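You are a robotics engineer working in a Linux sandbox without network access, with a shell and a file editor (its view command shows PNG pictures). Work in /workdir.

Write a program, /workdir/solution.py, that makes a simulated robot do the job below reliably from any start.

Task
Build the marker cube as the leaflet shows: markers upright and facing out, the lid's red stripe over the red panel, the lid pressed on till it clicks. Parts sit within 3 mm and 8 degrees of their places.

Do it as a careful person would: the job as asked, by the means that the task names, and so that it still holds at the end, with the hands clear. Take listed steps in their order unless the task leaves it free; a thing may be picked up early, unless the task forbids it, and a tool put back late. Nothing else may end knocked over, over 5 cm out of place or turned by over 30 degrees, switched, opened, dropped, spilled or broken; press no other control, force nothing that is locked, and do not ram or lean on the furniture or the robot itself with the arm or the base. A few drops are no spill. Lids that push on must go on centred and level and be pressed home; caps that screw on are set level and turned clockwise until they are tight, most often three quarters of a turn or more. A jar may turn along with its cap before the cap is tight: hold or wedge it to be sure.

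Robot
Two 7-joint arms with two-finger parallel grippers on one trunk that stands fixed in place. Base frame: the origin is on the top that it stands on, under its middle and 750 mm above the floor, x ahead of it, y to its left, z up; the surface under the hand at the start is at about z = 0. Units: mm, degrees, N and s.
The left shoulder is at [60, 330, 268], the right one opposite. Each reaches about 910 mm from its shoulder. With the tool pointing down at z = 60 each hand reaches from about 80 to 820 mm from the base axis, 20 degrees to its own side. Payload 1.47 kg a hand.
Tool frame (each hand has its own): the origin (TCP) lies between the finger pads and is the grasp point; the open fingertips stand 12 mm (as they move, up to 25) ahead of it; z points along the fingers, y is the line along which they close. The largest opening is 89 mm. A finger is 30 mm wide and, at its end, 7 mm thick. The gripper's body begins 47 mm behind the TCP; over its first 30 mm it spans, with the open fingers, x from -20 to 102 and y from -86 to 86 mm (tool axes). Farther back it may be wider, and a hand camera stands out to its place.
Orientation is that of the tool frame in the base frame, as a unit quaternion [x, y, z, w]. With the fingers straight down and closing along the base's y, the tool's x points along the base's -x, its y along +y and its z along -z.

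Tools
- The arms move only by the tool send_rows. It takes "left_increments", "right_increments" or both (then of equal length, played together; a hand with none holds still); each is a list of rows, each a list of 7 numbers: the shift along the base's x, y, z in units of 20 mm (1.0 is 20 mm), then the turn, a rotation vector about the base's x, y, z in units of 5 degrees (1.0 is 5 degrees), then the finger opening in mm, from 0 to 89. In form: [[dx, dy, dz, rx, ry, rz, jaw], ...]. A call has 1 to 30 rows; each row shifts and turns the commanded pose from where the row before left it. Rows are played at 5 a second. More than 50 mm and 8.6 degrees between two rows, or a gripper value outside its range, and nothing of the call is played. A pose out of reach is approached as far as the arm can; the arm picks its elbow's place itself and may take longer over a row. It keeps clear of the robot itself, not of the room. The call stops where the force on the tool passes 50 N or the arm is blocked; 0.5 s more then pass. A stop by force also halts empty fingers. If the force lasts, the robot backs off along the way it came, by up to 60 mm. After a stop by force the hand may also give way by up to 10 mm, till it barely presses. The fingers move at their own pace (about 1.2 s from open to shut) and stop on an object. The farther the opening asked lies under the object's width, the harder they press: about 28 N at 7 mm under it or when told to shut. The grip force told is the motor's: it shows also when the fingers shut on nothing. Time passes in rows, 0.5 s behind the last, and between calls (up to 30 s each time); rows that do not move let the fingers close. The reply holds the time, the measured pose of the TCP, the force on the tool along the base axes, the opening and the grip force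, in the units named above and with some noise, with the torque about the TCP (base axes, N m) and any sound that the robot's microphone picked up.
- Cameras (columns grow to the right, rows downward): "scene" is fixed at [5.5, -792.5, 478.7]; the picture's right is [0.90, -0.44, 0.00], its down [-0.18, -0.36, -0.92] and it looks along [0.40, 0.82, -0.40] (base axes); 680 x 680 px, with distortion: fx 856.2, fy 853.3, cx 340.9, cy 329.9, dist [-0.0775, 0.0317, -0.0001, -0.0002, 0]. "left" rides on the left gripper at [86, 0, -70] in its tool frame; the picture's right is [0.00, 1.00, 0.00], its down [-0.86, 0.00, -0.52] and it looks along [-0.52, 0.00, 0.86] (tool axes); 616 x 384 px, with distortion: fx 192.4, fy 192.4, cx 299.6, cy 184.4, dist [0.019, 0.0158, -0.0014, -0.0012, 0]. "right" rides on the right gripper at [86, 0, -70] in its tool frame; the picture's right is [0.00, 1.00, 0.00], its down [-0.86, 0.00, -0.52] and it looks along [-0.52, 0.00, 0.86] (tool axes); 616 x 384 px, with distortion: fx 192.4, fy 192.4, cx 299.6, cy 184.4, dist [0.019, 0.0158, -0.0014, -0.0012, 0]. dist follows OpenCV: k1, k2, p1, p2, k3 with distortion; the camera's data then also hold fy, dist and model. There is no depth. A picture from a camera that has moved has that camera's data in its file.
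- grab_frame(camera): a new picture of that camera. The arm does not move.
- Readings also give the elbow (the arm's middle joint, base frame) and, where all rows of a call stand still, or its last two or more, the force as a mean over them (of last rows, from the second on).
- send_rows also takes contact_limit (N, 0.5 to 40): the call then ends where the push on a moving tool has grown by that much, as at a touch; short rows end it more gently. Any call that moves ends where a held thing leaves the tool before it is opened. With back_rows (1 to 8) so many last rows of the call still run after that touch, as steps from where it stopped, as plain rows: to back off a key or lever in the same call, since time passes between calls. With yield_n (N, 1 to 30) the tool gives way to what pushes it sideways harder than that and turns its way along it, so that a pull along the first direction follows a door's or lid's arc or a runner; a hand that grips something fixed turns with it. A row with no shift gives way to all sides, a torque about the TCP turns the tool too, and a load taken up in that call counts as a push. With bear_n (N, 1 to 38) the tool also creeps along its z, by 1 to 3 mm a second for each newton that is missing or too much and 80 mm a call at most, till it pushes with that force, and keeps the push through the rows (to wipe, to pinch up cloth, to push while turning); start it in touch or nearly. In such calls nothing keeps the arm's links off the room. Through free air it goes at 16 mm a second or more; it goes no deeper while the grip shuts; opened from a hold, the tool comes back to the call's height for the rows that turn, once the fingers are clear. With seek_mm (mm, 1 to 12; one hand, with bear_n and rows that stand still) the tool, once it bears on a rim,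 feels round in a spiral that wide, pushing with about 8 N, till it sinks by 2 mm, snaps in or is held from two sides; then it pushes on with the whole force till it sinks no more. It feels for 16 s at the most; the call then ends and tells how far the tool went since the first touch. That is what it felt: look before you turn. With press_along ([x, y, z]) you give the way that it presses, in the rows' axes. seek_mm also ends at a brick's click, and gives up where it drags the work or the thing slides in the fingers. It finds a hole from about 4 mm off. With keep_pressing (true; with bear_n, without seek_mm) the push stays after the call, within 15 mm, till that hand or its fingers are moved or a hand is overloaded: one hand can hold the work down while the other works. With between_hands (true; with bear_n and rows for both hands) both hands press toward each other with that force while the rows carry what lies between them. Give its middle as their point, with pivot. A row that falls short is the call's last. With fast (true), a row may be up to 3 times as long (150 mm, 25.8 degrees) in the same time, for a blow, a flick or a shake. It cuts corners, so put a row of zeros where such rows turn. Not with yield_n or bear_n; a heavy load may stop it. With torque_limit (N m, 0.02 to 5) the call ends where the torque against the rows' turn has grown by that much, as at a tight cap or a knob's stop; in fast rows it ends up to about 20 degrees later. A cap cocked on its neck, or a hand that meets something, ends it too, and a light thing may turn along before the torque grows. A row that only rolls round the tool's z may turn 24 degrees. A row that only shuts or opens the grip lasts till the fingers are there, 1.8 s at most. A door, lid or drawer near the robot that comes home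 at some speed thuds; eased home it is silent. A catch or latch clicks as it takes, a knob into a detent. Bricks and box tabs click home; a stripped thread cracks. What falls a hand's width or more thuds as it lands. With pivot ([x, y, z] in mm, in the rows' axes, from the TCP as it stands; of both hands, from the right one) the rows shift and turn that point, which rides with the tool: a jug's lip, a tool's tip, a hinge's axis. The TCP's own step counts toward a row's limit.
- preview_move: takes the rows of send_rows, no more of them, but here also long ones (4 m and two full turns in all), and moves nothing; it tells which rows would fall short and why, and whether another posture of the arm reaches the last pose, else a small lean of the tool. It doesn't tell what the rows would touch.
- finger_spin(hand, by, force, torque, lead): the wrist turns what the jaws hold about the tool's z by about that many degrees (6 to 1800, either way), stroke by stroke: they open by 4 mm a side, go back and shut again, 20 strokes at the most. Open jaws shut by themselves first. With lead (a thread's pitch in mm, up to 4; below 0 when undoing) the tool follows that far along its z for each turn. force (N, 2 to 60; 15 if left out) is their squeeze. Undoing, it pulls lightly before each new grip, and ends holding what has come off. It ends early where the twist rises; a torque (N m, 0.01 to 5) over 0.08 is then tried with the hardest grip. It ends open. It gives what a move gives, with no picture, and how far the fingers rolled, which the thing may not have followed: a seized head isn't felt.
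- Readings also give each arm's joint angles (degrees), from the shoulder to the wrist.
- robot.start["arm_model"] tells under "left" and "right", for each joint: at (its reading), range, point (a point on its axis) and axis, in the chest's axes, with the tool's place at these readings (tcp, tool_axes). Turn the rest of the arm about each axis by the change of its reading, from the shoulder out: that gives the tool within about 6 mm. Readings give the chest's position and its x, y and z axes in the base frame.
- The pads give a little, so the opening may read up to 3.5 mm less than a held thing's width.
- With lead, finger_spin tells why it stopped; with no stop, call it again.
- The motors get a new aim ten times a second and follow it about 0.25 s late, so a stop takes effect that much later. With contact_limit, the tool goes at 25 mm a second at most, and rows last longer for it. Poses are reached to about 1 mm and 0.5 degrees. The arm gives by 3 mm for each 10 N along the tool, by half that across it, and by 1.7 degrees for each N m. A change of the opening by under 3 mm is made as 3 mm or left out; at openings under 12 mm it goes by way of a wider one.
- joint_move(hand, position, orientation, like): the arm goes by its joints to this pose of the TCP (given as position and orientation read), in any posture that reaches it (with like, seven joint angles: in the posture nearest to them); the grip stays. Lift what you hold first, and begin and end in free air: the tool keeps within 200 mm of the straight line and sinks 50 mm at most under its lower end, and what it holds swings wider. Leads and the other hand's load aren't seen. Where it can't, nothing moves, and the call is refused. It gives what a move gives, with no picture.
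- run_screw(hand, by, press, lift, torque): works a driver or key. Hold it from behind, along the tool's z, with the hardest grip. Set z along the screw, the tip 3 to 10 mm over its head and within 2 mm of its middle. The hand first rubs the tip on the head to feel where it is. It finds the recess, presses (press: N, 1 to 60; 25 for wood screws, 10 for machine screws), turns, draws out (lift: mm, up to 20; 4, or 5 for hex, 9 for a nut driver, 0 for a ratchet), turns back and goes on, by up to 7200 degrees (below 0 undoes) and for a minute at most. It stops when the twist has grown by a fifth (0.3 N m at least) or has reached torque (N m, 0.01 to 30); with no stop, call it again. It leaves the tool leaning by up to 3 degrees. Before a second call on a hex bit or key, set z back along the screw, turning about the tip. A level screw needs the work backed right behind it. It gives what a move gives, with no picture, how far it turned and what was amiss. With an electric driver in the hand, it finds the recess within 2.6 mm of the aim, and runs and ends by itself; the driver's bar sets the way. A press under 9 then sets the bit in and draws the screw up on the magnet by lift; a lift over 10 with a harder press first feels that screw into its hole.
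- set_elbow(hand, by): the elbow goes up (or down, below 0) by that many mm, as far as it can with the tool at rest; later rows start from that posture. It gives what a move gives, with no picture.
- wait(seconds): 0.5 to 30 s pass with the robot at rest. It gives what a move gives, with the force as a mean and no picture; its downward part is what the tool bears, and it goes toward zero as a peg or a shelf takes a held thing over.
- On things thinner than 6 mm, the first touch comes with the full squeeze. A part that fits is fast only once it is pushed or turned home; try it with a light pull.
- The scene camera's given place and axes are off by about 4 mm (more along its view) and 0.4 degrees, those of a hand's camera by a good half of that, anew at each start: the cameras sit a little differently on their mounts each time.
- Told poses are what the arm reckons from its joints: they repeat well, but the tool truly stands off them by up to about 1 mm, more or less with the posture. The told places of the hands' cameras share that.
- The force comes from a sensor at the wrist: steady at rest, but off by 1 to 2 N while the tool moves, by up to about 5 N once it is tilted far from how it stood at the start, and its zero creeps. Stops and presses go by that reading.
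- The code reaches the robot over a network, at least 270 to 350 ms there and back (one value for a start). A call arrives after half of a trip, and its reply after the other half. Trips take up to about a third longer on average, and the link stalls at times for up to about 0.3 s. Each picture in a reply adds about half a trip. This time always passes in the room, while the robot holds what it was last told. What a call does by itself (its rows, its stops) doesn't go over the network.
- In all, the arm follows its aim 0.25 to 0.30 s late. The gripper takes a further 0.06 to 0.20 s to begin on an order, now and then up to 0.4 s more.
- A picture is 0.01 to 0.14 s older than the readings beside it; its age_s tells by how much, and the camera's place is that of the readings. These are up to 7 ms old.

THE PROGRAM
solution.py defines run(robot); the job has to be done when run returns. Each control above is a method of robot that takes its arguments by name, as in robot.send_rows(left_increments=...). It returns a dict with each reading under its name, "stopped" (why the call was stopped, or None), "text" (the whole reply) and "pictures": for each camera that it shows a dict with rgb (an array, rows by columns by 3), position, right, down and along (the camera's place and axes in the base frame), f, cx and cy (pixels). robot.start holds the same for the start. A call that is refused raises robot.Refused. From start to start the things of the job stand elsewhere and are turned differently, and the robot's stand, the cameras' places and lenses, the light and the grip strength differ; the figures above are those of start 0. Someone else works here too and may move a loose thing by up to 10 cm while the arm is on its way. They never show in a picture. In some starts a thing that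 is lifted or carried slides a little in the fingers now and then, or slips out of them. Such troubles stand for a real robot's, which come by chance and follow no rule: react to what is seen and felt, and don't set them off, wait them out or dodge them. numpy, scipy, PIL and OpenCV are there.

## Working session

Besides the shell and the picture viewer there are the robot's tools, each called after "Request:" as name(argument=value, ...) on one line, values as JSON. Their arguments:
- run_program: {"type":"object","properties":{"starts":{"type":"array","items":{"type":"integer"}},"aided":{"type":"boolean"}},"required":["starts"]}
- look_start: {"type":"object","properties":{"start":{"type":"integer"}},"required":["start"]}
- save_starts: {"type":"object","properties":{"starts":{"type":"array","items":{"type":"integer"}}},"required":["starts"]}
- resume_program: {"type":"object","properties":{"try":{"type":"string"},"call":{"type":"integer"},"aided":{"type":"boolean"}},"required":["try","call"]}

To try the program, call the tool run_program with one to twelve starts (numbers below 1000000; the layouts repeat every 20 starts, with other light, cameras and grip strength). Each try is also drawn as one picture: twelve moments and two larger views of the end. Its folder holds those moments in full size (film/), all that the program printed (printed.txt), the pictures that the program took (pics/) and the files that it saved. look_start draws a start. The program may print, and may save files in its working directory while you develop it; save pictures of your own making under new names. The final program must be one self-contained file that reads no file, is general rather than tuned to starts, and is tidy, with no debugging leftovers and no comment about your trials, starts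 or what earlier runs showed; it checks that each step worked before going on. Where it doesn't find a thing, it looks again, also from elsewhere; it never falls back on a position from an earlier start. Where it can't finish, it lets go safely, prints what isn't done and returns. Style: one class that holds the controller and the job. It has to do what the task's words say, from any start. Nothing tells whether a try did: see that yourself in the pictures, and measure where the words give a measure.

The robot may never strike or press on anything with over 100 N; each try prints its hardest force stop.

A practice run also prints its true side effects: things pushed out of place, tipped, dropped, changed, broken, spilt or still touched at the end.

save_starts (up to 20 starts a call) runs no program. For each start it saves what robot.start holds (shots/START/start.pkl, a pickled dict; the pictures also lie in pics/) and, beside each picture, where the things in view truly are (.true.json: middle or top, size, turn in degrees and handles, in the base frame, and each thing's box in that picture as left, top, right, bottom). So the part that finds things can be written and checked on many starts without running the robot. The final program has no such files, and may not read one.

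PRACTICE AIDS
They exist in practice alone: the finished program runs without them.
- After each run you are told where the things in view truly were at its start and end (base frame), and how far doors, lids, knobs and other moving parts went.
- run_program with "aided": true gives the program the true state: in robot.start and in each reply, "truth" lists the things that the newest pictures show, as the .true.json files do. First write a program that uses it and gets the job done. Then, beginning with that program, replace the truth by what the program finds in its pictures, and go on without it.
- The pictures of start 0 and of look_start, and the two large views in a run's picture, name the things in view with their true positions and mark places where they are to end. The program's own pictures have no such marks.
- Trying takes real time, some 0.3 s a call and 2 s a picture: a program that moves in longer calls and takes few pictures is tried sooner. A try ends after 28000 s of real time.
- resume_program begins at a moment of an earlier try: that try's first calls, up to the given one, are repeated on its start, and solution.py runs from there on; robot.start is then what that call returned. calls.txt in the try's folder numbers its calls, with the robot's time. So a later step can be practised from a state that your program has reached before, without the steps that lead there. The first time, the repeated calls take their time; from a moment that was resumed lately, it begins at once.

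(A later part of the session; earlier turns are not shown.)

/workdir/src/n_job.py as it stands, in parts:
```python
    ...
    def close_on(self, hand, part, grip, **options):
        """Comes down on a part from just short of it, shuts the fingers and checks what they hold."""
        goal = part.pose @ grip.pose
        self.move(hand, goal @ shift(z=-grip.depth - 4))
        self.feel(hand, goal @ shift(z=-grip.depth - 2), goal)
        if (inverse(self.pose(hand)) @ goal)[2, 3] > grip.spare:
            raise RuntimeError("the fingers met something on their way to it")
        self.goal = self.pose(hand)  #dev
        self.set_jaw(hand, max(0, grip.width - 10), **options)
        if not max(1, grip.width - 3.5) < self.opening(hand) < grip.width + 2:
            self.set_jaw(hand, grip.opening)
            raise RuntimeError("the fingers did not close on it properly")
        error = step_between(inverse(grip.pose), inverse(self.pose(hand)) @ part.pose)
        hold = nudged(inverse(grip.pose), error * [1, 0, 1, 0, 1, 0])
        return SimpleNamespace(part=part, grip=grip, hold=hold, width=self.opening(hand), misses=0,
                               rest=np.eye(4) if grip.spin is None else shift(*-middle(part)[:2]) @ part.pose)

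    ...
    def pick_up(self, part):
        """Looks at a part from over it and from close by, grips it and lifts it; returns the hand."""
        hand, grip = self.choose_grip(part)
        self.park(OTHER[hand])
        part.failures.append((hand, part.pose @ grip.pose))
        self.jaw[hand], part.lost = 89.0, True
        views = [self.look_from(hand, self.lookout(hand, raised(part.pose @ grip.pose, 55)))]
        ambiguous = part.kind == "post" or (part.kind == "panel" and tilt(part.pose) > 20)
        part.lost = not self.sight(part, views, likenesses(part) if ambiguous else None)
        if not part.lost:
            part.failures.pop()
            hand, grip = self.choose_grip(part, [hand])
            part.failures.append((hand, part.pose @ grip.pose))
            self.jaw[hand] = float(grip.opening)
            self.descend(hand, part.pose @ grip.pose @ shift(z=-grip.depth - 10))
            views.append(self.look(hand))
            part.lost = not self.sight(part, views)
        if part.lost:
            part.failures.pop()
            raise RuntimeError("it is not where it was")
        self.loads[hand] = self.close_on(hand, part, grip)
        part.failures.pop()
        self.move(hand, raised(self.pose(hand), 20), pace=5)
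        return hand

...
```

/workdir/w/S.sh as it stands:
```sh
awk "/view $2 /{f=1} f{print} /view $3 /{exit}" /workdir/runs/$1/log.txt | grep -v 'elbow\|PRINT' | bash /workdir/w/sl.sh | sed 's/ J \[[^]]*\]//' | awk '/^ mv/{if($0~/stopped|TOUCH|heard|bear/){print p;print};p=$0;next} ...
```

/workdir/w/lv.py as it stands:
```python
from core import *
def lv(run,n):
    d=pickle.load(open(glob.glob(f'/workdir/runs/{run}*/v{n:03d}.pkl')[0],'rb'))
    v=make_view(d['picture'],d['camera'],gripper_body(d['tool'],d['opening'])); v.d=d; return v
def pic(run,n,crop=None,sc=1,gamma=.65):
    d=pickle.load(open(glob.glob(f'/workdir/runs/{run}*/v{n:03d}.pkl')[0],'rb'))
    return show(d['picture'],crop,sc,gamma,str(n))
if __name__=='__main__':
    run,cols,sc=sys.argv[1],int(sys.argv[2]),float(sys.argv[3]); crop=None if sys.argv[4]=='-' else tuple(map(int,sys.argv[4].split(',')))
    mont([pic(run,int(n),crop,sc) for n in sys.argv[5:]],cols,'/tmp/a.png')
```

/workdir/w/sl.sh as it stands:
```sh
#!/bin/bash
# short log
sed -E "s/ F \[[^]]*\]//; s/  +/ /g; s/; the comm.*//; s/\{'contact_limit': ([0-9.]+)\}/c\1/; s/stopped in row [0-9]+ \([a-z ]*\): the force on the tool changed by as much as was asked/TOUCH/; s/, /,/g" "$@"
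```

Request:
run_program(starts=[320,322,324,326,327,330,333,335,337,339], aided=true)

```text
start 320: the program ran to its end; ended at 939 s after 509 calls; force stops 0; side effects: none; picture: runs/023_start320/film.png
truly, at the start (base frame, mm): cube base middle [295.0, 31.0, 51.0], turned 144.0 degrees; brass weight middle [371.0, 292.0, 28.0], turned -125.0 degrees; brass weight middle [340.0, 448.0, 11.0], turned 172.0 degrees; steel weight middle [157.0, 207.0, 28.0], turned -179.0 degrees; corner post middle [329.0, 386.0, 48.0], turned -98.0 degrees; corner post middle [321.0, 330.0, 48.0], turned -98.0 degrees; corner post middle [313.0, 275.0, 48.0], turned -98.0 degrees; corner post middle [305.0, 220.0, 48.0], turned -98.0 degrees; red marker panel middle [320.0, -308.0, 45.0], turned -90.0 degrees; blue marker panel middle [210.0, -308.0, 45.0], turned -90.0 degrees; green marker panel middle [375.0, -308.0, 45.0], turned -90.0 degrees; yellow marker panel middle [265.0, -308.0, 45.0], turned -90.0 degrees; cube lid middle [258.0, -161.0, 19.0], turned -1.0 degrees; leaflet middle [525.0, 50.0, 133.0], turned -90.0 degrees; kitting board middle [257.0, 311.0, 10.0], turned -98.0 degrees; small white box middle [481.0, 451.0, 34.0], turned -90.0 degrees
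truly, at the end (base frame, mm): cube base middle [295.0, 31.0, 51.0], turned 144.0 degrees; brass weight middle [371.0, 292.0, 28.0], turned -125.0 degrees; brass weight middle [340.0, 448.0, 11.0], turned 172.0 degrees; steel weight middle [157.0, 207.0, 28.0], turned -179.0 degrees; corner post middle [359.0, 41.0, 54.0], turned -126.0 degrees; corner post middle [305.0, -33.0, 54.0], turned -126.0 degrees; corner post middle [285.0, 95.0, 54.0], turned -126.0 degrees; corner post middle [231.0, 21.0, 54.0], turned -126.0 degrees; red marker panel middle [323.0, -308.0, 45.0], turned -90.0 degrees; blue marker panel middle [279.0, 492.0, 2.0], turned -16.0 degrees; green marker panel middle [268.0, -6.0, 56.0], turned -36.0 degrees; yellow marker panel middle [332.0, 4.0, 56.0], turned 54.0 degrees; cube lid middle [257.0, -160.0, 19.0], turned 1.0 degrees; test lamp switch middle [417.0, -511.0, 30.0], turned to 7.0 degrees (shut -7.0, open 7.0); tracker power switch middle [445.0, -650.0, 51.0], turned to -7.0 degrees (shut -7.0, open 7.0); violet test lamp middle [436.0, -486.0, 42.0], turned 142.0 degrees
truly, parts that move: test lamp switch turns from -7 (shut) to 7 (open) degrees: 7 at the start, 7 to 7 on the way, 7 at the end; tracker power switch turns from -7 (shut) to 7 (open) degrees: -7 at the start, -7 to -7 on the way, -7 at the end; table scale tare button slides from 0 (shut) to 2 (open) mm: -0 at the start, -0 to -0 on the way, -0 at the end; mailer box lid turns from 0 (shut) to 125 (open) degrees: -0 at the start, -0 to -0 on the way, -0 at the end

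start 322: the program ran to its end; ended at 1131 s after 614 calls; force stops 0; side effects: none; picture: runs/023_start322/film.png
truly, at the start (base frame, mm): cube base middle [364.0, -50.0, 51.0], turned 86.0 degrees; brass weight middle [437.0, 236.0, 28.0], turned 65.0 degrees; brass weight middle [327.0, 284.0, 28.0], turned -31.0 degrees; steel weight middle [207.0, 122.0, 28.0], turned -75.0 degrees; corner post middle [376.0, 311.0, 48.0], turned -87.0 degrees; corner post middle [379.0, 255.0, 48.0], turned -87.0 degrees; corner post middle [381.0, 199.0, 48.0], turned -87.0 degrees; corner post middle [384.0, 143.0, 48.0], turned -87.0 degrees; red marker panel middle [370.0, -408.0, 45.0], turned -90.0 degrees; blue marker panel middle [260.0, -408.0, 45.0], turned -90.0 degrees; green marker panel middle [425.0, -408.0, 45.0], turned -90.0 degrees; yellow marker panel middle [315.0, -408.0, 45.0], turned -90.0 degrees; cube lid middle [333.0, -223.0, 19.0], turned 83.0 degrees; leaflet middle [575.0, -50.0, 133.0], turned -90.0 degrees; violet test lamp middle [486.0, -586.0, 42.0], turned 142.0 degrees; test lamp switch middle [467.0, -611.0, 30.0], turned to 7.0 degrees (shut -7.0, open 7.0)
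truly, at the end (base frame, mm): cube base middle [364.0, -50.0, 51.0], turned 86.0 degrees; brass weight middle [437.0, 236.0, 28.0], turned 65.0 degrees; brass weight middle [327.0, 284.0, 28.0], turned -31.0 degrees; steel weight middle [207.0, 122.0, 28.0], turned -75.0 degrees; corner post middle [414.0, -7.0, 54.0], turned -94.0 degrees; corner post middle [315.0, -92.0, 54.0], turned -95.0 degrees; corner post middle [407.0, -99.0, 54.0], turned 176.0 degrees; corner post middle [322.0, -1.0, 54.0], turned -95.0 degrees; red marker panel middle [411.0, -52.0, 56.0], turned 86.0 degrees; blue marker panel middle [367.0, -4.0, 56.0], turned 176.0 degrees; green marker panel middle [318.0, -46.0, 56.0], turned -94.0 degrees; yellow marker panel middle [365.0, -96.0, 60.0], turned -3.0 degrees; cube lid middle [336.0, -209.0, 19.0], turned 82.0 degrees; test lamp switch middle [467.0, -611.0, 30.0], turned to 7.0 degrees (shut -7.0, open 7.0); grey lead middle [126.0, -694.0, 11.0]; violet test lamp middle [486.0, -586.0, 42.0], turned 142.0 degrees
truly, parts that move: test lamp switch turns from -7 (shut) to 7 (open) degrees: 7 at the start, 7 to 7 on the way, 7 at the end; table scale tare button slides from 0 (shut) to 2 (open) mm: -0 at the start, -0 to -0 on the way, -0 at the end

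start 324: the program ran to its end; ended at 1150 s after 625 calls; force stops 0; side effects: none; picture: runs/023_start324/film.png
truly, at the start (base frame, mm): cube base middle [375.0, 35.0, 51.0], turned 14.0 degrees; brass weight middle [363.0, 352.0, 28.0], turned -11.0 degrees; brass weight middle [464.0, 473.0, 20.0], turned 40.0 degrees; steel weight middle [198.0, 227.0, 11.0], turned -92.0 degrees; corner post middle [400.0, 424.0, 48.0], turned -90.0 degrees; corner post middle [400.0, 368.0, 48.0], turned -90.0 degrees; corner post middle [400.0, 312.0, 48.0], turned -90.0 degrees; corner post middle [400.0, 256.0, 48.0], turned -90.0 degrees; red marker panel middle [370.0, -308.0, 45.0], turned -90.0 degrees; blue marker panel middle [260.0, -308.0, 45.0], turned -90.0 degrees; green marker panel middle [425.0, -308.0, 45.0], turned -90.0 degrees; yellow marker panel middle [315.0, -308.0, 45.0], turned -90.0 degrees; cube lid middle [363.0, -138.0, 19.0], turned 40.0 degrees; kitting board middle [340.0, -240.0, 11.0], turned -90.0 degrees; leaflet middle [575.0, 50.0, 133.0], turned -90.0 degrees; kitting board middle [340.0, 340.0, 10.0], turned -90.0 degrees
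truly, at the end (base frame, mm): cube base middle [323.0, 36.0, 51.0], turned 9.0 degrees; brass weight middle [363.0, 352.0, 28.0], turned -11.0 degrees; brass weight middle [464.0, 473.0, 20.0], turned 40.0 degrees; steel weight middle [198.0, 227.0, 11.0], turned -92.0 degrees; corner post middle [361.0, 89.0, 54.0], turned -172.0 degrees; corner post middle [285.0, -16.0, 54.0], turned -81.0 degrees; corner post middle [271.0, 74.0, 54.0], turned -81.0 degrees; corner post middle [376.0, -2.0, 54.0], turned -82.0 degrees; red marker panel middle [331.0, -9.0, 56.0], turned 9.0 degrees; blue marker panel middle [369.0, 44.0, 56.0], turned 99.0 degrees; green marker panel middle [316.0, 81.0, 56.0], turned -171.0 degrees; yellow marker panel middle [278.0, 29.0, 56.0], turned -81.0 degrees; cube lid middle [370.0, -153.0, 19.0], turned 41.0 degrees; grey lead middle [126.0, -594.0, 11.0]; test lamp switch middle [467.0, -511.0, 30.0], turned to 7.0 degrees (shut -7.0, open 7.0); yellow lead middle [125.0, -688.0, 11.0]
truly, parts that move: table scale tare button slides from 0 (shut) to 2 (open) mm: -0 at the start, -0 to -0 on the way, -0 at the end; test lamp switch turns from -7 (shut) to 7 (open) degrees: 7 at the start, 7 to 7 on the way, 7 at the end; mailer box lid turns from 0 (shut) to 125 (open) degrees: -0 at the start, -0 to -0 on the way, -0 at the end; tracker power switch turns from -7 (shut) to 7 (open) degrees: -7 at the start, -7 to -7 on the way, -7 at the end

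start 326: the program ran to its end; ended at 923 s after 487 calls; force stops 0; side effects: none; picture: runs/023_start326/film.png
truly, at the start (base frame, mm): cube base middle [318.0, 156.0, 51.0], turned 124.0 degrees; brass weight middle [254.0, 310.0, 28.0], turned 68.0 degrees; brass weight middle [246.0, 444.0, 28.0], turned -108.0 degrees; steel weight middle [162.0, 296.0, 28.0], turned -102.0 degrees; corner post middle [345.0, 480.0, 48.0], turned -93.0 degrees; corner post middle [342.0, 424.0, 48.0], turned -93.0 degrees; corner post middle [339.0, 368.0, 48.0], turned -93.0 degrees; corner post middle [336.0, 312.0, 48.0], turned -93.0 degrees; red marker panel middle [320.0, -258.0, 45.0], turned -90.0 degrees; blue marker panel middle [210.0, -258.0, 45.0], turned -90.0 degrees; green marker panel middle [375.0, -258.0, 45.0], turned -90.0 degrees; yellow marker panel middle [265.0, -258.0, 45.0], turned -90.0 degrees; cube lid middle [317.0, -74.0, 19.0], turned -40.0 degrees; small white box middle [481.0, 501.0, 34.0], turned -90.0 degrees; leaflet middle [525.0, 100.0, 133.0], turned -90.0 degrees; kitting board middle [281.0, 399.0, 10.0], turned -93.0 degrees
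truly, at the end (base frame, mm): cube base middle [318.0, 156.0, 51.0], turned 124.0 degrees; brass weight middle [254.0, 310.0, 28.0], turned 68.0 degrees; brass weight middle [246.0, 444.0, 28.0], turned -108.0 degrees; steel weight middle [162.0, 296.0, 28.0], turned -102.0 degrees; corner post middle [254.0, 168.0, 54.0], turned -146.0 degrees; corner post middle [330.0, 220.0, 54.0], turned -52.0 degrees; corner post middle [382.0, 144.0, 54.0], turned -58.0 degrees; corner post middle [306.0, 92.0, 54.0], turned -57.0 degrees; red marker panel middle [356.0, 182.0, 56.0], turned 124.0 degrees; blue marker panel middle [293.0, 194.0, 56.0], turned -146.0 degrees; green marker panel middle [280.0, 131.0, 56.0], turned -56.0 degrees; yellow marker panel middle [344.0, 118.0, 56.0], turned 34.0 degrees; cube lid middle [317.0, -74.0, 19.0], turned -40.0 degrees; tracker power switch middle [445.0, -600.0, 51.0], turned to -7.0 degrees (shut -7.0, open 7.0); test lamp switch middle [417.0, -461.0, 30.0], turned to 7.0 degrees (shut -7.0, open 7.0); kitting board middle [281.0, 399.0, 10.0], turned -93.0 degrees
truly, parts that move: test lamp switch turns from -7 (shut) to 7 (open) degrees: 7 at the start, 7 to 7 on the way, 7 at the end; tracker power switch turns from -7 (shut) to 7 (open) degrees: -7 at the start, -7 to -7 on the way, -7 at the end; table scale tare button slides from 0 (shut) to 2 (open) mm: -0 at the start, -0 to -0 on the way, -0 at the end; mailer box lid turns from 0 (shut) to 125 (open) degrees: -0 at the start, -0 to -0 on the way, -0 at the end

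start 327: the program ran to its end; ended at 1050 s after 557 calls; force stops 0; side effects: none; picture: runs/023_start327/film.png
truly, at the start (base frame, mm): cube base middle [313.0, 78.0, 51.0], turned -20.0 degrees; brass weight middle [377.0, 296.0, 28.0], turned 15.0 degrees; brass weight middle [251.0, 252.0, 28.0], turned -12.0 degrees; steel weight middle [197.0, 239.0, 28.0], turned -151.0 degrees; corner post middle [349.0, 403.0, 48.0], turned -99.0 degrees; corner post middle [339.0, 348.0, 48.0], turned -99.0 degrees; corner post middle [330.0, 293.0, 48.0], turned -99.0 degrees; corner post middle [321.0, 237.0, 48.0], turned -99.0 degrees; red marker panel middle [320.0, -308.0, 45.0], turned -90.0 degrees; blue marker panel middle [210.0, -308.0, 45.0], turned -90.0 degrees; green marker panel middle [375.0, -308.0, 45.0], turned -90.0 degrees; yellow marker panel middle [265.0, -308.0, 45.0], turned -90.0 degrees; cube lid middle [295.0, -156.0, 19.0], turned -134.0 degrees; leaflet middle [525.0, 50.0, 133.0], turned -90.0 degrees; small white box middle [481.0, 451.0, 34.0], turned -90.0 degrees; kitting board middle [276.0, 330.0, 10.0], turned -99.0 degrees
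truly, at the end (base frame, mm): cube base middle [314.0, 77.0, 51.0], turned -20.0 degrees; brass weight middle [377.0, 296.0, 28.0], turned 15.0 degrees; brass weight middle [251.0, 252.0, 28.0], turned -12.0 degrees; steel weight middle [197.0, 239.0, 28.0], turned -151.0 degrees; corner post middle [373.0, 105.0, 54.0], turned -111.0 degrees; corner post middle [341.0, 18.0, 54.0], turned -112.0 degrees; corner post middle [255.0, 50.0, 54.0], turned -110.0 degrees; corner post middle [287.0, 137.0, 54.0], turned -108.0 degrees; red marker panel middle [297.0, 35.0, 56.0], turned -20.0 degrees; blue marker panel middle [357.0, 61.0, 56.0], turned 70.0 degrees; green marker panel middle [330.0, 121.0, 56.0], turned 159.0 degrees; yellow marker panel middle [271.0, 94.0, 56.0], turned -110.0 degrees; cube lid middle [295.0, -157.0, 19.0], turned -135.0 degrees; test lamp switch middle [417.0, -511.0, 30.0], turned to 7.0 degrees (shut -7.0, open 7.0); tracker power switch middle [445.0, -650.0, 51.0], turned to -7.0 degrees (shut -7.0, open 7.0); violet test lamp middle [436.0, -486.0, 42.0], turned 142.0 degrees
truly, parts that move: table scale tare button slides from 0 (shut) to 2 (open) mm: -0 at the start, -0 to -0 on the way, -0 at the end; test lamp switch turns from -7 (shut) to 7 (open) degrees: 7 at the start, 7 to 7 on the way, 7 at the end; tracker power switch turns from -7 (shut) to 7 (open) degrees: -7 at the start, -7 to -7 on the way, -7 at the end; mailer box lid turns from 0 (shut) to 125 (open) degrees: -0 at the start, -0 to -0 on the way, -0 at the end

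start 330: the program ran to its end; ended at 1579 s after 826 calls; force stops 0; side effects: none; picture: runs/023_start330/film.png
truly, at the start (base frame, mm): cube base middle [363.0, 27.0, 51.0], turned -83.0 degrees; brass weight middle [437.0, 275.0, 28.0], turned 14.0 degrees; brass weight middle [343.0, 474.0, 20.0], turned 106.0 degrees; steel weight middle [265.0, 206.0, 20.0], turned 25.0 degrees; corner post middle [400.0, 424.0, 48.0], turned -90.0 degrees; corner post middle [400.0, 368.0, 48.0], turned -90.0 degrees; corner post middle [400.0, 312.0, 48.0], turned -90.0 degrees; corner post middle [400.0, 256.0, 48.0], turned -90.0 degrees; red marker panel middle [370.0, -308.0, 45.0], turned -90.0 degrees; blue marker panel middle [260.0, -308.0, 45.0], turned -90.0 degrees; green marker panel middle [425.0, -308.0, 45.0], turned -90.0 degrees; yellow marker panel middle [315.0, -308.0, 45.0], turned -90.0 degrees; cube lid middle [391.0, -118.0, 18.0], turned -177.0 degrees; kitting board middle [340.0, -240.0, 11.0], turned -90.0 degrees; leaflet middle [575.0, 50.0, 133.0], turned -90.0 degrees; kitting board middle [340.0, 340.0, 10.0], turned -90.0 degrees
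truly, at the end (base frame, mm): cube base middle [358.0, 126.0, 51.0], turned -83.0 degrees; brass weight middle [437.0, 278.0, 28.0], turned 14.0 degrees; brass weight middle [343.0, 474.0, 20.0], turned 106.0 degrees; steel weight middle [265.0, 206.0, 20.0], turned 25.0 degrees; corner post middle [409.0, 86.0, 54.0], turned -176.0 degrees; corner post middle [348.0, 206.0, 9.0], turned 7.0 degrees; corner post middle [306.0, 166.0, 54.0], turned -83.0 degrees; corner post middle [318.0, 75.0, 54.0], turned -84.0 degrees; red marker panel middle [312.0, 121.0, 56.0], turned -83.0 degrees; blue marker panel middle [363.0, 81.0, 56.0], turned 7.0 degrees; green marker panel middle [404.0, 132.0, 56.0], turned 97.0 degrees; yellow marker panel middle [352.0, 172.0, 56.0], turned -173.0 degrees; cube lid middle [390.0, -118.0, 18.0], turned -177.0 degrees; grey lead middle [126.0, -594.0, 11.0]; test lamp switch middle [467.0, -511.0, 30.0], turned to 7.0 degrees (shut -7.0, open 7.0); yellow lead middle [125.0, -688.0, 11.0]
truly, parts that move: test lamp switch turns from -7 (shut) to 7 (open) degrees: 7 at the start, 7 to 7 on the way, 7 at the end; tracker power switch turns from -7 (shut) to 7 (open) degrees: -7 at the start, -7 to -7 on the way, -7 at the end; table scale tare button slides from 0 (shut) to 2 (open) mm: -0 at the start, -0 to -0 on the way, -0 at the end

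start 333: the program ran to its end; ended at 1403 s after 767 calls; force stops 0; side effects: none; picture: runs/023_start333/film.png
truly, at the start (base frame, mm): cube base middle [392.0, 80.0, 51.0], turned 13.0 degrees; brass weight middle [441.0, 369.0, 28.0], turned 152.0 degrees; brass weight middle [292.0, 226.0, 28.0], turned -150.0 degrees; steel weight middle [223.0, 180.0, 11.0], turned 2.0 degrees; corner post middle [400.0, 424.0, 48.0], turned -90.0 degrees; corner post middle [400.0, 368.0, 48.0], turned -90.0 degrees; corner post middle [400.0, 312.0, 48.0], turned -90.0 degrees; corner post middle [400.0, 256.0, 48.0], turned -90.0 degrees; red marker panel middle [370.0, -308.0, 45.0], turned -90.0 degrees; blue marker panel middle [260.0, -308.0, 45.0], turned -90.0 degrees; green marker panel middle [425.0, -308.0, 45.0], turned -90.0 degrees; yellow marker panel middle [315.0, -308.0, 45.0], turned -90.0 degrees; cube lid middle [306.0, -151.0, 19.0], turned 86.0 degrees; kitting board middle [340.0, 340.0, 10.0], turned -90.0 degrees; leaflet middle [575.0, 50.0, 133.0], turned -90.0 degrees; small white box middle [531.0, 451.0, 34.0], turned -90.0 degrees
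truly, at the end (base frame, mm): cube base middle [392.0, 80.0, 51.0], turned 13.0 degrees; brass weight middle [442.0, 367.0, 28.0], turned 151.0 degrees; brass weight middle [292.0, 224.0, 28.0], turned -150.0 degrees; corner post middle [426.0, 136.0, 54.0], turned -170.0 degrees; corner post middle [444.0, 64.0, 59.0], turned -167.0 degrees; corner post middle [337.0, 115.0, 54.0], turned -76.0 degrees; corner post middle [447.0, 46.0, 54.0], turned -169.0 degrees; red marker panel middle [402.0, 36.0, 56.0], turned 13.0 degrees; blue marker panel middle [193.0, 17.0, 37.0], turned -60.0 degrees; green marker panel middle [381.0, 125.0, 56.0], turned -167.0 degrees; yellow marker panel middle [348.0, 70.0, 56.0], turned -77.0 degrees; cube lid middle [306.0, -154.0, 19.0], turned 87.0 degrees; grey lead middle [126.0, -594.0, 11.0]; test lamp switch middle [467.0, -511.0, 30.0], turned to 7.0 degrees (shut -7.0, open 7.0); yellow lead middle [125.0, -688.0, 11.0]; kitting board middle [340.0, 338.0, 10.0], turned -90.0 degrees
truly, parts that move: table scale tare button slides from 0 (shut) to 2 (open) mm: -0 at the start, -0 to -0 on the way, -0 at the end; test lamp switch turns from -7 (shut) to 7 (open) degrees: 7 at the start, 7 to 7 on the way, 7 at the end; tracker power switch turns from -7 (shut) to 7 (open) degrees: -7 at the start, -7 to -7 on the way, -7 at the end; mailer box lid turns from 0 (shut) to 125 (open) degrees: -0 at the start, -0 to -0 on the way, -0 at the end

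start 335: the program ran to its end; ended at 855 s after 459 calls; force stops 0; side effects: none; picture: runs/023_start335/film.png
truly, at the start (base frame, mm): cube base middle [324.0, 52.0, 51.0], turned 27.0 degrees; brass weight middle [289.0, 357.0, 28.0], turned -156.0 degrees; brass weight middle [285.0, 449.0, 28.0], turned 165.0 degrees; steel weight middle [157.0, 264.0, 20.0], turned -123.0 degrees; corner post middle [400.0, 424.0, 48.0], turned -90.0 degrees; corner post middle [400.0, 368.0, 48.0], turned -90.0 degrees; corner post middle [400.0, 312.0, 48.0], turned -90.0 degrees; corner post middle [400.0, 256.0, 48.0], turned -90.0 degrees; red marker panel middle [370.0, -308.0, 45.0], turned -90.0 degrees; blue marker panel middle [260.0, -308.0, 45.0], turned -90.0 degrees; green marker panel middle [425.0, -308.0, 45.0], turned -90.0 degrees; yellow marker panel middle [315.0, -308.0, 45.0], turned -90.0 degrees; cube lid middle [354.0, -128.0, 19.0], turned 98.0 degrees; leaflet middle [575.0, 50.0, 133.0], turned -90.0 degrees; kitting board middle [340.0, 340.0, 10.0], turned -90.0 degrees; kitting board middle [340.0, -240.0, 11.0], turned -90.0 degrees
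truly, at the end (base frame, mm): cube base middle [324.0, 52.0, 51.0], turned 27.0 degrees; brass weight middle [289.0, 357.0, 28.0], turned -156.0 degrees; brass weight middle [285.0, 449.0, 28.0], turned 165.0 degrees; steel weight middle [157.0, 264.0, 20.0], turned -123.0 degrees; corner post middle [343.0, 114.0, 54.0], turned -151.0 degrees; corner post middle [304.0, -10.0, 54.0], turned -62.0 degrees; corner post middle [261.0, 72.0, 54.0], turned -62.0 degrees; corner post middle [386.0, 32.0, 54.0], turned -61.0 degrees; red marker panel middle [344.0, 11.0, 56.0], turned 27.0 degrees; blue marker panel middle [364.0, 73.0, 56.0], turned 117.0 degrees; green marker panel middle [302.0, 93.0, 56.0], turned -153.0 degrees; yellow marker panel middle [283.0, 30.0, 56.0], turned -63.0 degrees; cube lid middle [354.0, -128.0, 19.0], turned 98.0 degrees; grey lead middle [126.0, -594.0, 11.0]; test lamp switch middle [467.0, -511.0, 30.0], turned to 7.0 degrees (shut -7.0, open 7.0); yellow lead middle [125.0, -688.0, 11.0]
truly, parts that move: test lamp switch turns from -7 (shut) to 7 (open) degrees: 7 at the start, 7 to 7 on the way, 7 at the end; table scale tare button slides from 0 (shut) to 2 (open) mm: -0 at the start, -0 to -0 on the way, -0 at the end

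start 337: the program ran to its end; ended at 1500 s after 824 calls; force stops 0; side effects: none; picture: runs/023_start337/film.png
truly, at the start (base frame, mm): cube base middle [320.0, -61.0, 51.0], turned -120.0 degrees; brass weight middle [310.0, 325.0, 28.0], turned -175.0 degrees; brass weight middle [474.0, 311.0, 20.0], turned -147.0 degrees; steel weight middle [271.0, 404.0, 28.0], turned 110.0 degrees; corner post middle [400.0, 374.0, 48.0], turned -90.0 degrees; corner post middle [400.0, 318.0, 48.0], turned -90.0 degrees; corner post middle [400.0, 262.0, 48.0], turned -90.0 degrees; corner post middle [400.0, 206.0, 48.0], turned -90.0 degrees; red marker panel middle [370.0, -358.0, 45.0], turned -90.0 degrees; blue marker panel middle [260.0, -358.0, 45.0], turned -90.0 degrees; green marker panel middle [425.0, -358.0, 45.0], turned -90.0 degrees; yellow marker panel middle [315.0, -358.0, 45.0], turned -90.0 degrees; cube lid middle [350.0, -232.0, 19.0], turned -90.0 degrees; kitting board middle [340.0, -290.0, 11.0], turned -90.0 degrees; leaflet middle [575.0, 0.0, 133.0], turned -90.0 degrees; kitting board middle [340.0, 290.0, 10.0], turned -90.0 degrees
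truly, at the end (base frame, mm): cube base middle [321.0, -61.0, 51.0], turned -120.0 degrees; brass weight middle [310.0, 322.0, 28.0], turned -175.0 degrees; brass weight middle [474.0, 311.0, 20.0], turned -147.0 degrees; steel weight middle [270.0, 401.0, 28.0], turned 111.0 degrees; corner post middle [258.0, -78.0, 54.0], turned 149.0 degrees; corner post middle [338.0, -124.0, 54.0], turned 59.0 degrees; corner post middle [384.0, -44.0, 54.0], turned -121.0 degrees; corner post middle [375.0, -61.0, 59.0], turned -121.0 degrees; red marker panel middle [282.0, -37.0, 56.0], turned -120.0 degrees; blue marker panel middle [298.0, -100.0, 56.0], turned -30.0 degrees; green marker panel middle [250.0, 128.0, 37.0], turned 120.0 degrees; yellow marker panel middle [345.0, -21.0, 56.0], turned 150.0 degrees; cube lid middle [350.0, -232.0, 19.0], turned -90.0 degrees; table scale tare button middle [244.0, 670.0, 19.0], slid to -0.0 (shut 0.0, open 2.0); grey lead middle [126.0, -644.0, 11.0]; test lamp switch middle [467.0, -561.0, 30.0], turned to 7.0 degrees (shut -7.0, open 7.0)
truly, parts that move: table scale tare button slides from 0 (shut) to 2 (open) mm: -0 at the start, -0 to -0 on the way, -0 at the end; test lamp switch turns from -7 (shut) to 7 (open) degrees: 7 at the start, 7 to 7 on the way, 7 at the end

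start 339: the program ran to its end; ended at 832 s after 447 calls; force stops 0; side effects: none; picture: runs/023_start339/film.png
truly, at the start (base frame, mm): cube base middle [314.0, -26.0, 51.0], turned 94.0 degrees; brass weight middle [310.0, 249.0, 28.0], turned -164.0 degrees; brass weight middle [267.0, 361.0, 28.0], turned 89.0 degrees; steel weight middle [197.0, 196.0, 28.0], turned -16.0 degrees; corner post middle [348.0, 391.0, 48.0], turned -90.0 degrees; corner post middle [348.0, 335.0, 48.0], turned -90.0 degrees; corner post middle [348.0, 279.0, 48.0], turned -90.0 degrees; corner post middle [348.0, 223.0, 48.0], turned -90.0 degrees; red marker panel middle [320.0, -358.0, 45.0], turned -90.0 degrees; blue marker panel middle [210.0, -358.0, 45.0], turned -90.0 degrees; green marker panel middle [375.0, -358.0, 45.0], turned -90.0 degrees; yellow marker panel middle [265.0, -358.0, 45.0], turned -90.0 degrees; cube lid middle [256.0, -231.0, 19.0], turned 116.0 degrees; leaflet middle [525.0, 0.0, 133.0], turned -90.0 degrees; kitting board middle [290.0, -290.0, 11.0], turned -90.0 degrees; kitting board middle [288.0, 307.0, 10.0], turned -90.0 degrees
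truly, at the end (base frame, mm): cube base middle [314.0, -26.0, 51.0], turned 94.0 degrees; brass weight middle [310.0, 249.0, 28.0], turned -164.0 degrees; brass weight middle [267.0, 361.0, 28.0], turned 89.0 degrees; steel weight middle [197.0, 196.0, 28.0], turned -16.0 degrees; corner post middle [363.0, -69.0, 54.0], turned -86.0 degrees; corner post middle [271.0, -76.0, 54.0], turned -87.0 degrees; corner post middle [357.0, 23.0, 54.0], turned -86.0 degrees; corner post middle [264.0, 17.0, 54.0], turned -86.0 degrees; red marker panel middle [360.0, -23.0, 56.0], turned 94.0 degrees; blue marker panel middle [309.0, 20.0, 56.0], turned -176.0 degrees; green marker panel middle [268.0, -30.0, 56.0], turned 94.0 degrees; yellow marker panel middle [318.0, -72.0, 56.0], turned 4.0 degrees; cube lid middle [255.0, -231.0, 19.0], turned 116.0 degrees; test lamp switch middle [417.0, -561.0, 30.0], turned to 7.0 degrees (shut -7.0, open 7.0); violet test lamp middle [436.0, -536.0, 42.0], turned 142.0 degrees; tracker power switch middle [445.0, -700.0, 51.0], turned to -7.0 degrees (shut -7.0, open 7.0)
truly, parts that move: test lamp switch turns from -7 (shut) to 7 (open) degrees: 7 at the start, 7 to 7 on the way, 7 at the end; table scale tare button slides from 0 (shut) to 2 (open) mm: -0 at the start, -0 to -0 on the way, -0 at the end; tracker power switch turns from -7 (shut) to 7 (open) degrees: -7 at the start, -7 to -7 on the way, -7 at the end
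```

```bash
cd /workdir; python w/sum.py 023 | sed 's/the fingers met something on their way to it/MET/; s/the fingers did not close on it properly/NOCLOSE/; s/it is not where it was/MOVED/' | cut -c1-230
```

```text
023_start320 c509 v85  co(q0.83/0.62/0.94/124) co co co#2
  DROP yellow panel [ 274. -242.  198.] thud c196 v42 yellow panel SLIP >(274 -292 8 y-90 t39), 0.94 >(319 -307 7 y-90 t5), 0.88
   c229 v50 ASIDE yellow panel s-50/180/0
   c244 v52 yellow panel MOVED >(247 -498 1 y-70 t90), 0.96 UPRIGHT 180 0.97 0.97 ye
  DROP green panel [ 343. -144.  198.] thud c322 v66 green panel SLIP >(348 -103 7 y-86 t90), 0.89 UPRIGHT 180 1.0 1.0 gr
  DROP blue panel [226.  13. 200.] None c408 v80 blue panel SLIP bl(q0.66/0.46/0.07/140) >(233 -51 1 y-115 t90), 0.97
   c435 v85 ASIDE blue panel s0/90/0
   c439 v85 blue panel the left arm fell short
   c439 v85 ASIDE blue panel s0/90/0
   c442 v85 blue panel the left arm fell short
   c442 v85 ASIDE blue panel s0/90/0
   c445 v85 blue panel the left arm fell short
   c445 v85 ASIDE blue panel s0/90/0
   c448 v85 blue panel the left arm fell short
   c448 v85 ASIDE blue panel s0/90/0
   c451 v85 blue panel the left arm fell short
   c451 v85 ASIDE blue panel s0/90/0
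   c454 v85 blue panel the left arm fell short
   c454 v85 ASIDE blue panel s0/90/0
   c457 v85 blue panel the left arm fell short
   c457 v85 ASIDE blue panel s0/90/0
   c460 v85 blue panel the left arm fell short
   c460 v85 GAVE UP the blue panel could not be put in
   c474 v85 red panel the right arm fell short
   c477 v85 red panel the right arm fell short
   c480 v85 red panel the right arm fell short
   c484 v85 red panel the right arm fell short
   c487 v85 red panel the right arm fell short
   c490 v85 red panel the right arm fell short
   c493 v85 red panel the right arm fell short
   c496 v85 red panel the right arm fell short
   c499 v85 red panel the right arm fell short
   c499 v85 GAVE UP the red panel could not be put in => The marker cube is built.
023_start322 c614 v112 
  DROP corner post [413. -37. 205.] thud, thud c94 v22 corner post SLIP co(q0.62/0.02/0.01/466) >(380 56 9 y144 t83), 0.69 co co co co
  DROP yellow panel [ 303. -196.  198.] thud c238 v50 yellow panel SLIP >(243 -175 7 y-35 t0), 0.66 ye
  DROP green panel [ 351. -209.  198.] thud c287 v60 green panel SLIP >(381 -287 20 y-91 t90), 0.97
   c307 v65 green panel NOCLOSE
   c319 v67 ASIDE green panel s-20/270/0
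   c336 v69 green panel MOVED >(203 -88 1 y127 t90), 0.98 UPRIGHT 0 0.88 1.0
   c390 v76 green panel it is upside down UPRIGHT 0 1.0 0.87 gr(q0.59/0.96/1.0/52)
  DROP blue panel [ 289. -132.  198.] None c458 v85 blue panel SLIP >(205 -121 1 y52 t90), 0.98 >(336 -208 7 y82 t0), 0.9 UPRIGHT 0 0.88 1.0
   c513 v95 blue panel it is upside down UPRIGHT 0 1.0 0.88 bl
  DROP red panel [ 384. -296.  200.] thud c579 v104 red panel SLIP >(383 -325 7 y-42 t0), 0.95 re => The marker cube is built.
023_start324 c625 v119  [cal 0.19] >(362 -137 9 y40 t0), 0.84 >(369 -307 8 y-89 t0), 0.72 >(259 -308 7 y-90 t0), 0.68 >(425 -307 7 y-89 t0), 0.65 >(314 -306 8 y-89 t0), 0.76 >(401 423 7 y-2 t0), 0.86 >(401 255 8 y90 t0), 0.89 >(40
  DROP yellow panel [ 298. -126.  198.] thud c239 v51 yellow panel SLIP >(296 -236 11 y-56 t83), 0.94
   c262 v56 ASIDE yellow panel s-35/90/0 UPRIGHT 180 0.98 0.98 ye
   c328 v66 green panel MOVED >(432 -304 8 y-89 t0), 0.71
  DROP green panel [ 362. -154.  199.] None c353 v71 green panel SLIP >(370 -274 22 y80 t89), 0.83
   c373 v76 green panel NOCLOSE
   c390 v78 green panel MET UPRIGHT 180 0.98 0.98 gr
  DROP blue panel [ 295. -250.  199.] thud c467 v89 blue panel SLIP >(285 -279 8 y-56 t0), 0.95 >(377 -322 8 y-89 t0), 0.81 bl
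  DROP red panel [ 319. -162.  198.] thud c528 v102 red panel SLIP >(388 -281 18 y-43 t90), 0.9 >(369 -152 8 y40 t0), 0.86
   c559 v110 ASIDE red panel s-35/270/0 UPRIGHT 180 0.98 0.98 re => The marker cube is built.
023_start326 c487 v96  co co co
  DROP corner post [262. 309. 206.] None c167 v37 corner post SLIP >(272 330 7 y53 t0), 0.87 co
  DROP yellow panel [279. -88. 199.] thud c215 v47 yellow panel SLIP >(246 -147 10 y-41 t80), 0.96 UPRIGHT 180 0.96 0.98 ye
  DROP green panel [347. -90. 199.] thud c294 v61 green panel SLIP >(449 -286 45 y-62 t91), 0.82
   c307 v65 green panel MOVED >(556 -323 2 y118 t90), 0.94 UPRIGHT 180 0.95 0.91 gr bl
  DROP red panel [ 339. -153.  197.] thud c409 v84 red panel SLIP >(341 -173 14 y-40 t88), 0.92 UPRIGHT 180 0.98 1.0 re => The marker cube is built.
023_start327 c557 v109  co co(q0.85/0.5/0.93/144) co
  DROP corner post [378. 265. 206.] None c164 v37 corner post SLIP >(319 394 17 y25 t81), 0.91 co
  DROP yellow panel [ 257. -137.  198.] thud c238 v50 yellow panel SLIP [no yell] >(232 -305 41 y-0 t90), 0.98
   c287 v63 ASIDE yellow panel s50/90/0
   c296 v64 yellow panel MOVED >(260 -454 1 y19 t90), 0.98 UPRIGHT 0 1.0 0.97 ye
  DROP green panel [ 347. -182.  199.] thud c370 v78 green panel SLIP >(370 -251 24 y-111 t101), 0.92 UPRIGHT 180 1.0 1.0 gr bl
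  DROP red panel [346. -95. 199.] None c484 v97 red panel SLIP >(346 -134 20 y-50 t102), 0.93 UPRIGHT 180 1.0 1.0 re => The marker cube is built.
023_start330 c826 v200  [cal 0.16] >(391 -118 9 y-177 t7), 0.86 >(370 -308 6 y-90 t0), 0.75 >(260 -306 7 y-90 t0), 0.77 >(425 -308 7 y-90 t0), 0.68 >(315 -306 7 y-89 t0), 0.85 >(400 423 7 y0 t0), 0.87 >(400 255 8 y0 t0), 0.89 >(40
  DROP corner post [307. 165. 197.] thud c144 v32 corner post SLIP co(q0.67/0.09/0.05/445) >(303 198 0 y3 t0), 0.78 co
  DROP corner post [398. 177. 200.] None c195 v43 corner post SLIP co(q0.64/0.17/0.14/412) [no corn] [no corn]
   c231 v54 corner post the corner post is nowhere to be seen co(q0.62/0.17/0.13/422) [no corn] >(391 209 5 y15 t16), 0.4
   c275 v67 corner post MOVED co(q0.61/0.2/0.21/421) [no corn] [no corn]
   c311 v78 corner post the corner post is nowhere to be seen co(q0.65/0.18/0.24/406) [no corn] [no corn]
   c344 v89 corner post the corner post is nowhere to be seen co(q0.61/0.17/0.16/449) >(391 221 3 y13 t12), 0.38 >(391 207 4 y12 t14), 0.4
   c386 v102 corner post MOVED >(388 211 13 y42 t16), 0.47 [no corn]
   c431 v115 corner post MOVED [no corn] [no corn]
   c466 v126 corner post the corner post is nowhere to be seen >(386 206 9 y16 t11), 0.39 >(391 219 0 y8 t14), 0.4
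   c507 v139 corner post MOVED
   c509 v139 GAVE UP the corner post could not be put in >(386 204 14 y-29 t9), 0.41 [no corn] co co ye
  DROP green panel [ 421. -187.  199.] thud c632 v167 green panel SLIP >(444 -245 14 y-22 t91), 0.92 UPRIGHT 180 1.0 1.0 gr bl
  DROP red panel [337. -65. 199.] thud c734 v186 red panel SLIP >(274 -64 7 y85 t85), 0.96 UPRIGHT 0 0.83 1.0
   c775 v193 red panel it is upside down UPRIGHT 0 1.0 0.83 re => The marker cube is built.
023_start333 c767 v144 
  DROP corner post [363. 181. 206.] thud c94 v22 corner post SLIP >(377 252 7 y2 t0), 0.85 co
   c123 v30 corner post it is not seen in its seat co co(q0.86/0.55/0.99/138)
   c157 v39 corner post MOVED [no corn] [no corn]
   c192 v50 corner post the corner post is nowhere to be seen [no corn] >(362 7 -0 y11 t0), 0.69 co(q0.51/0.93/0.93/116) co#2
  DROP yellow panel [ 339. -150.  200.] thud c289 v73 yellow panel SLIP >(321 -352 67 y-162 t130), 0.41 >(304 -296 24 y15 t92), 0.98
   c338 v86 ASIDE yellow panel s0/90/0 UPRIGHT 0 0.99 0.96 ye gr(q0.56/0.95/1.0/52)
  DROP blue panel [ 308. -230.  200.] thud c437 v102 blue panel SLIP >(234 -120 11 y81 t98), 0.83 UPRIGHT 180 1.0 1.0
   c510 v113 blue panel it does not go in
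   c529 v115 blue panel it does not go in
   c548 v117 blue panel it does not go in
   c567 v119 blue panel it does not go in
   c586 v121 blue panel it does not go in
   c605 v123 blue panel it does not go in
   c624 v125 blue panel it does not go in
   c643 v127 blue panel it does not go in
   c644 v127 GAVE UP the blue panel could not be put in >(194 17 -0 y-59 t0), 0.78
  DROP red panel [ 355. -133.  201.] thud c692 v132 red panel SLIP >(407 -176 9 y-75 t90), 0.91 UPRIGHT 180 1.0 1.0 re#49 => The marker cube is built.
023_start335 c459 v87  co co(q0.87/0.61/0.95/140) co co
  DROP yellow panel [310. -26. 198.] thud c193 v42 yellow panel SLIP ye(q0.63/0.38/0.1/275) >(279 -68 10 y-77 t92), 0.9
   c217 v47 ASIDE yellow panel s-20/270/0 UPRIGHT 180 0.95 0.95 ye gr
  DROP blue panel [ 288. -243.  199.] thud c320 v63 blue panel SLIP >(277 -264 8 y-60 t0), 0.94 bl
  DROP red panel [ 332. -173.  197.] thud c369 v73 red panel SLIP >(362 -340 23 y-167 t87), 0.94 UPRIGHT 0 0.83 0.99
   c405 v80 red panel it is upside down UPRIGHT 0 1.0 0.83 re => The marker cube is built.
023_start337 c824 v143  co
   c119 v27 corner post SLIP >(404 226 7 y-4 t0), 0.93 co
   c165 v37 corner post SLIP co(q0.57/0.07/0.01/438) >(303 22 -0 y59 t0), 0.79
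   c199 v42 ASIDE corner post 50/0/0 co(q0.57/0.94/0.97/132)
   c234 v48 corner post MOVED [no corn] >(154 47 7 y97 t90), 0.83 co
  DROP yellow panel [ 307. -255.  199.] thud c339 v69 yellow panel SLIP >(322 -212 20 y-93 t4), 0.56 >(322 -206 20 y-94 t5), 0.61 ye(q0.43/0.62/0.29/45)
   c399 v85 yellow panel it is not seen in its seat ye(q0.44/0.58/0.24/312) >(403 10 1 y-119 t90), 0.96
   c428 v90 ASIDE yellow panel s0/90/0 UPRIGHT 0 0.96 0.99
   c459 v94 yellow panel it is upside down UPRIGHT 0 0.9 0.87 ye(q0.59/0.96/0.42/43)
   c538 v105 green panel it does not go in
   c557 v107 green panel it does not go in
   c576 v109 green panel it does not go in
   c595 v111 green panel it does not go in
   c614 v113 green panel it does not go in
   c633 v115 green panel it does not go in
   c652 v117 green panel it does not go in
   c671 v119 green panel it does not go in
   c690 v121 green panel it does not go in
   c691 v121 GAVE UP the green panel could not be put in >(250 126 -0 y120 t0), 0.92 bl#55(q0.58/0.95/0.98/50)
  DROP red panel [248. -95. 196.] thud c753 v131 red panel SLIP re(q0.53/0.45/0.07/162) >(238 -168 12 y-99 t99), 0.95 UPRIGHT 0 1.0 0.83 re => The marker cube is built.
023_start339 c447 v87  co
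  DROP corner post [294. 106. 206.] thud c128 v27 corner post SLIP >(310 142 9 y125 t85), 0.67 co co co ye
  DROP green panel [ 307. -182.  199.] thud c282 v55 green panel SLIP >(336 -130 0 y-90 t0), 0.77 gr#4
  DROP blue panel [ 229. -318.  200.] thud c334 v65 blue panel SLIP >(204 -294 7 y-59 t0), 0.86 bl
  DROP red panel [ 336. -262.  199.] thud c385 v75 red panel SLIP >(440 -397 1 y64 t90), 0.95 UPRIGHT 0 0.99 0.83 re(q0.59/0.96/0.0/0) => The marker cube is built.
```

```bash
cd /workdir/w; bash S.sh 023_start337 36 49 | cut -c1-160; python lv.py 023_start337 4 0.75 - 37 38 39 41 42 43 44 45 46 47 48 49
```

```text
sight corner post (400.63 373.09 8.11 y89.1 t0.0) moved [-0.7 -0.6 0.3 -0. 0. -1.2] q 0.6 0.81 42
plans [(0.9,'l',-181,0),(0.9,'l',89,0),(1.2,'l',-91,0),(2.6,'l',89,'20/0/0')]
sight corner post (400.96 373.19 8.15 y90.1 t0.0) moved [ 0.3 0.1 0. -0. -0. 1.1] q 0.74 0.85 211
 mv164 l t298 [346.5 176.3 205.4] y-244 e [ 0.7 -0.1 0.8 -0.1 -0.1 -0.1] o 18.0 24.4 
 mv165 l t301 [291.2 -21.8 203.9] y60 e [ 0. -0.2 -0.7 0.5 0.1 0.3] o 8.5 0.1 stopped in row 8 (left hand): the held thing left the tool
TROUBLE corner post it slipped out of the fingers
==== corner post
check corner post whole 0.57 [-0.4 0.5 -0.1 -0. 0. 0.2] part 0.07 0.01 438 [-2.06 -0.22 -1.85 0.3 -1.36 -0.75]
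spot corner post ('(303.04 22.66 -0.17 y59.4 t0.0)',0.79)
plans [(18.3,'l',59,'-50/0/0'),(20.5,'l',59,'-20/0/0'),(20.5,'r',-121,'20/0/0'),(20.8,'l',-121,'20/0/0')]
room corner post 50.0
plans [(18.3,'l',59,'-50/0/0'),(20.5,'l',59,'-20/0/0'),(20.5,'r',-121,'20/0/0'),(20.8,'l',-121,'20/0/0')]
sight corner post (303.22 21.65 0.07 y59.9 t0.0) moved [ 0.2 -1. 0.2 0. -0. 0.4] q 0.78 0.97 151
plans [(18.6,'l',-120,'50/0/0'),(19.2,'l',60,'-50/0/0'),(24.1,'l',60,'-20/0/0'),(24.4,'l',-120,'20/0/0')]
sight corner post (303.13 21.65 0.19 y60.1 t0.0) moved [-0.1 0. 0.1 0. 0. 0.3] q 0.88 0.98 243
TROUBLE ASIDE corner post 50/0/0
 mv203 l t378 [253.5 147.7 105.8] y-100 e [ 0.1 -0.1 0.4 -0.1 -0. 0.1] o 18.0 26.3 
 mv204 l t380 [253.6 147. 75.6] y-100 e [ 0.2 -0.8 15.2 -0. -0.1 0.1] o 18.0 27.1 c6 TOUCH
==== corner post
plans [(0.7,'l',80,0),(1.0,'l',-190,0),(1.0,'r',-100,0),(1.1,'r',-10,0)]
room corner post 50.0
plans [(0.7,'l',80,0),(1.0,'l',-190,0),(1.0,'r',-100,0),(1.1,'r',-10,0)]
sight corner post (249.80 128.26 0.16 y80.0 t0.0) moved [-0.6 1.1 -0. 0. 0.1 -0.1] q 0.54 0.86 43
plans [(0.7,'l',80,0),(1.0,'l',-190,0),(2.3,'l',-10,0),(2.4,'l',80,'-20/0/0')]
sight corner post (250.03 127.85 0.10 y80.3 t0.0) moved [ 0.2 -0.4 -0.1 -0. 0. 0.3] q 0.78 0.98 206
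load [-0.62 0.03 0.29 -0.02 -0.32 0. ] slide 0 0.91 0.91 1.0 62
sight base (320.77 -62.59 0.43 y-120.3 t0.0) moved [-0.2 -0.3 0.3 -0. -0. 0.1] q 0.67 0.81 683
load [-0.54 0.08 0.3 -0.04 -0.28 0. ] slide 0 0.97 0.97 1.0 62
sight base (321.03 -62.68 0.15 y-120.3 t0.0) moved [ 0.3 -0.1 -0.3 0. 0. 0. ] q 0.67 0.82 1268
 mv227 l t420 [258.2 -78.3 186.5] y60 e [0.2 0.4 0.3 0. 0. 0.2] o 18.0 28.7 c6 
 mv228 l t425 [258. -78.5 91.1] y60 e [-0. 0.2 7.4 0.1 0.1 -0. ] o 18.0 27.6 c6 TOUCH
INSERT corner post [0 0] height -0.59 [0.26 0.29]
check corner post whole 0.57 [ 0.2 0.2 -0.2 0. -0. -0.1] part 0.94 0.97 132 [-0.2 -0.21 0.25 0.28 -0.1 0. ]
==== corner post
plans [(0.9,'l',-270,0),(1.1,'r',-90,0),(1.1,'l',-180,0),(1.2,'r',0,0)]
room corner post 50.0
plans [(0.9,'l',-270,0),(1.1,'r',-90,0),(1.1,'l',-180,0),(1.2,'r',0,0)]
sight corner post (400.05 207.26 8.00 y22.1 t0.0) moved [-0.8 1.9 -0.1 -0. 0. 21.9] q 0.01 0.05 43
TROUBLE corner post it is not where it was
==== corner post
```

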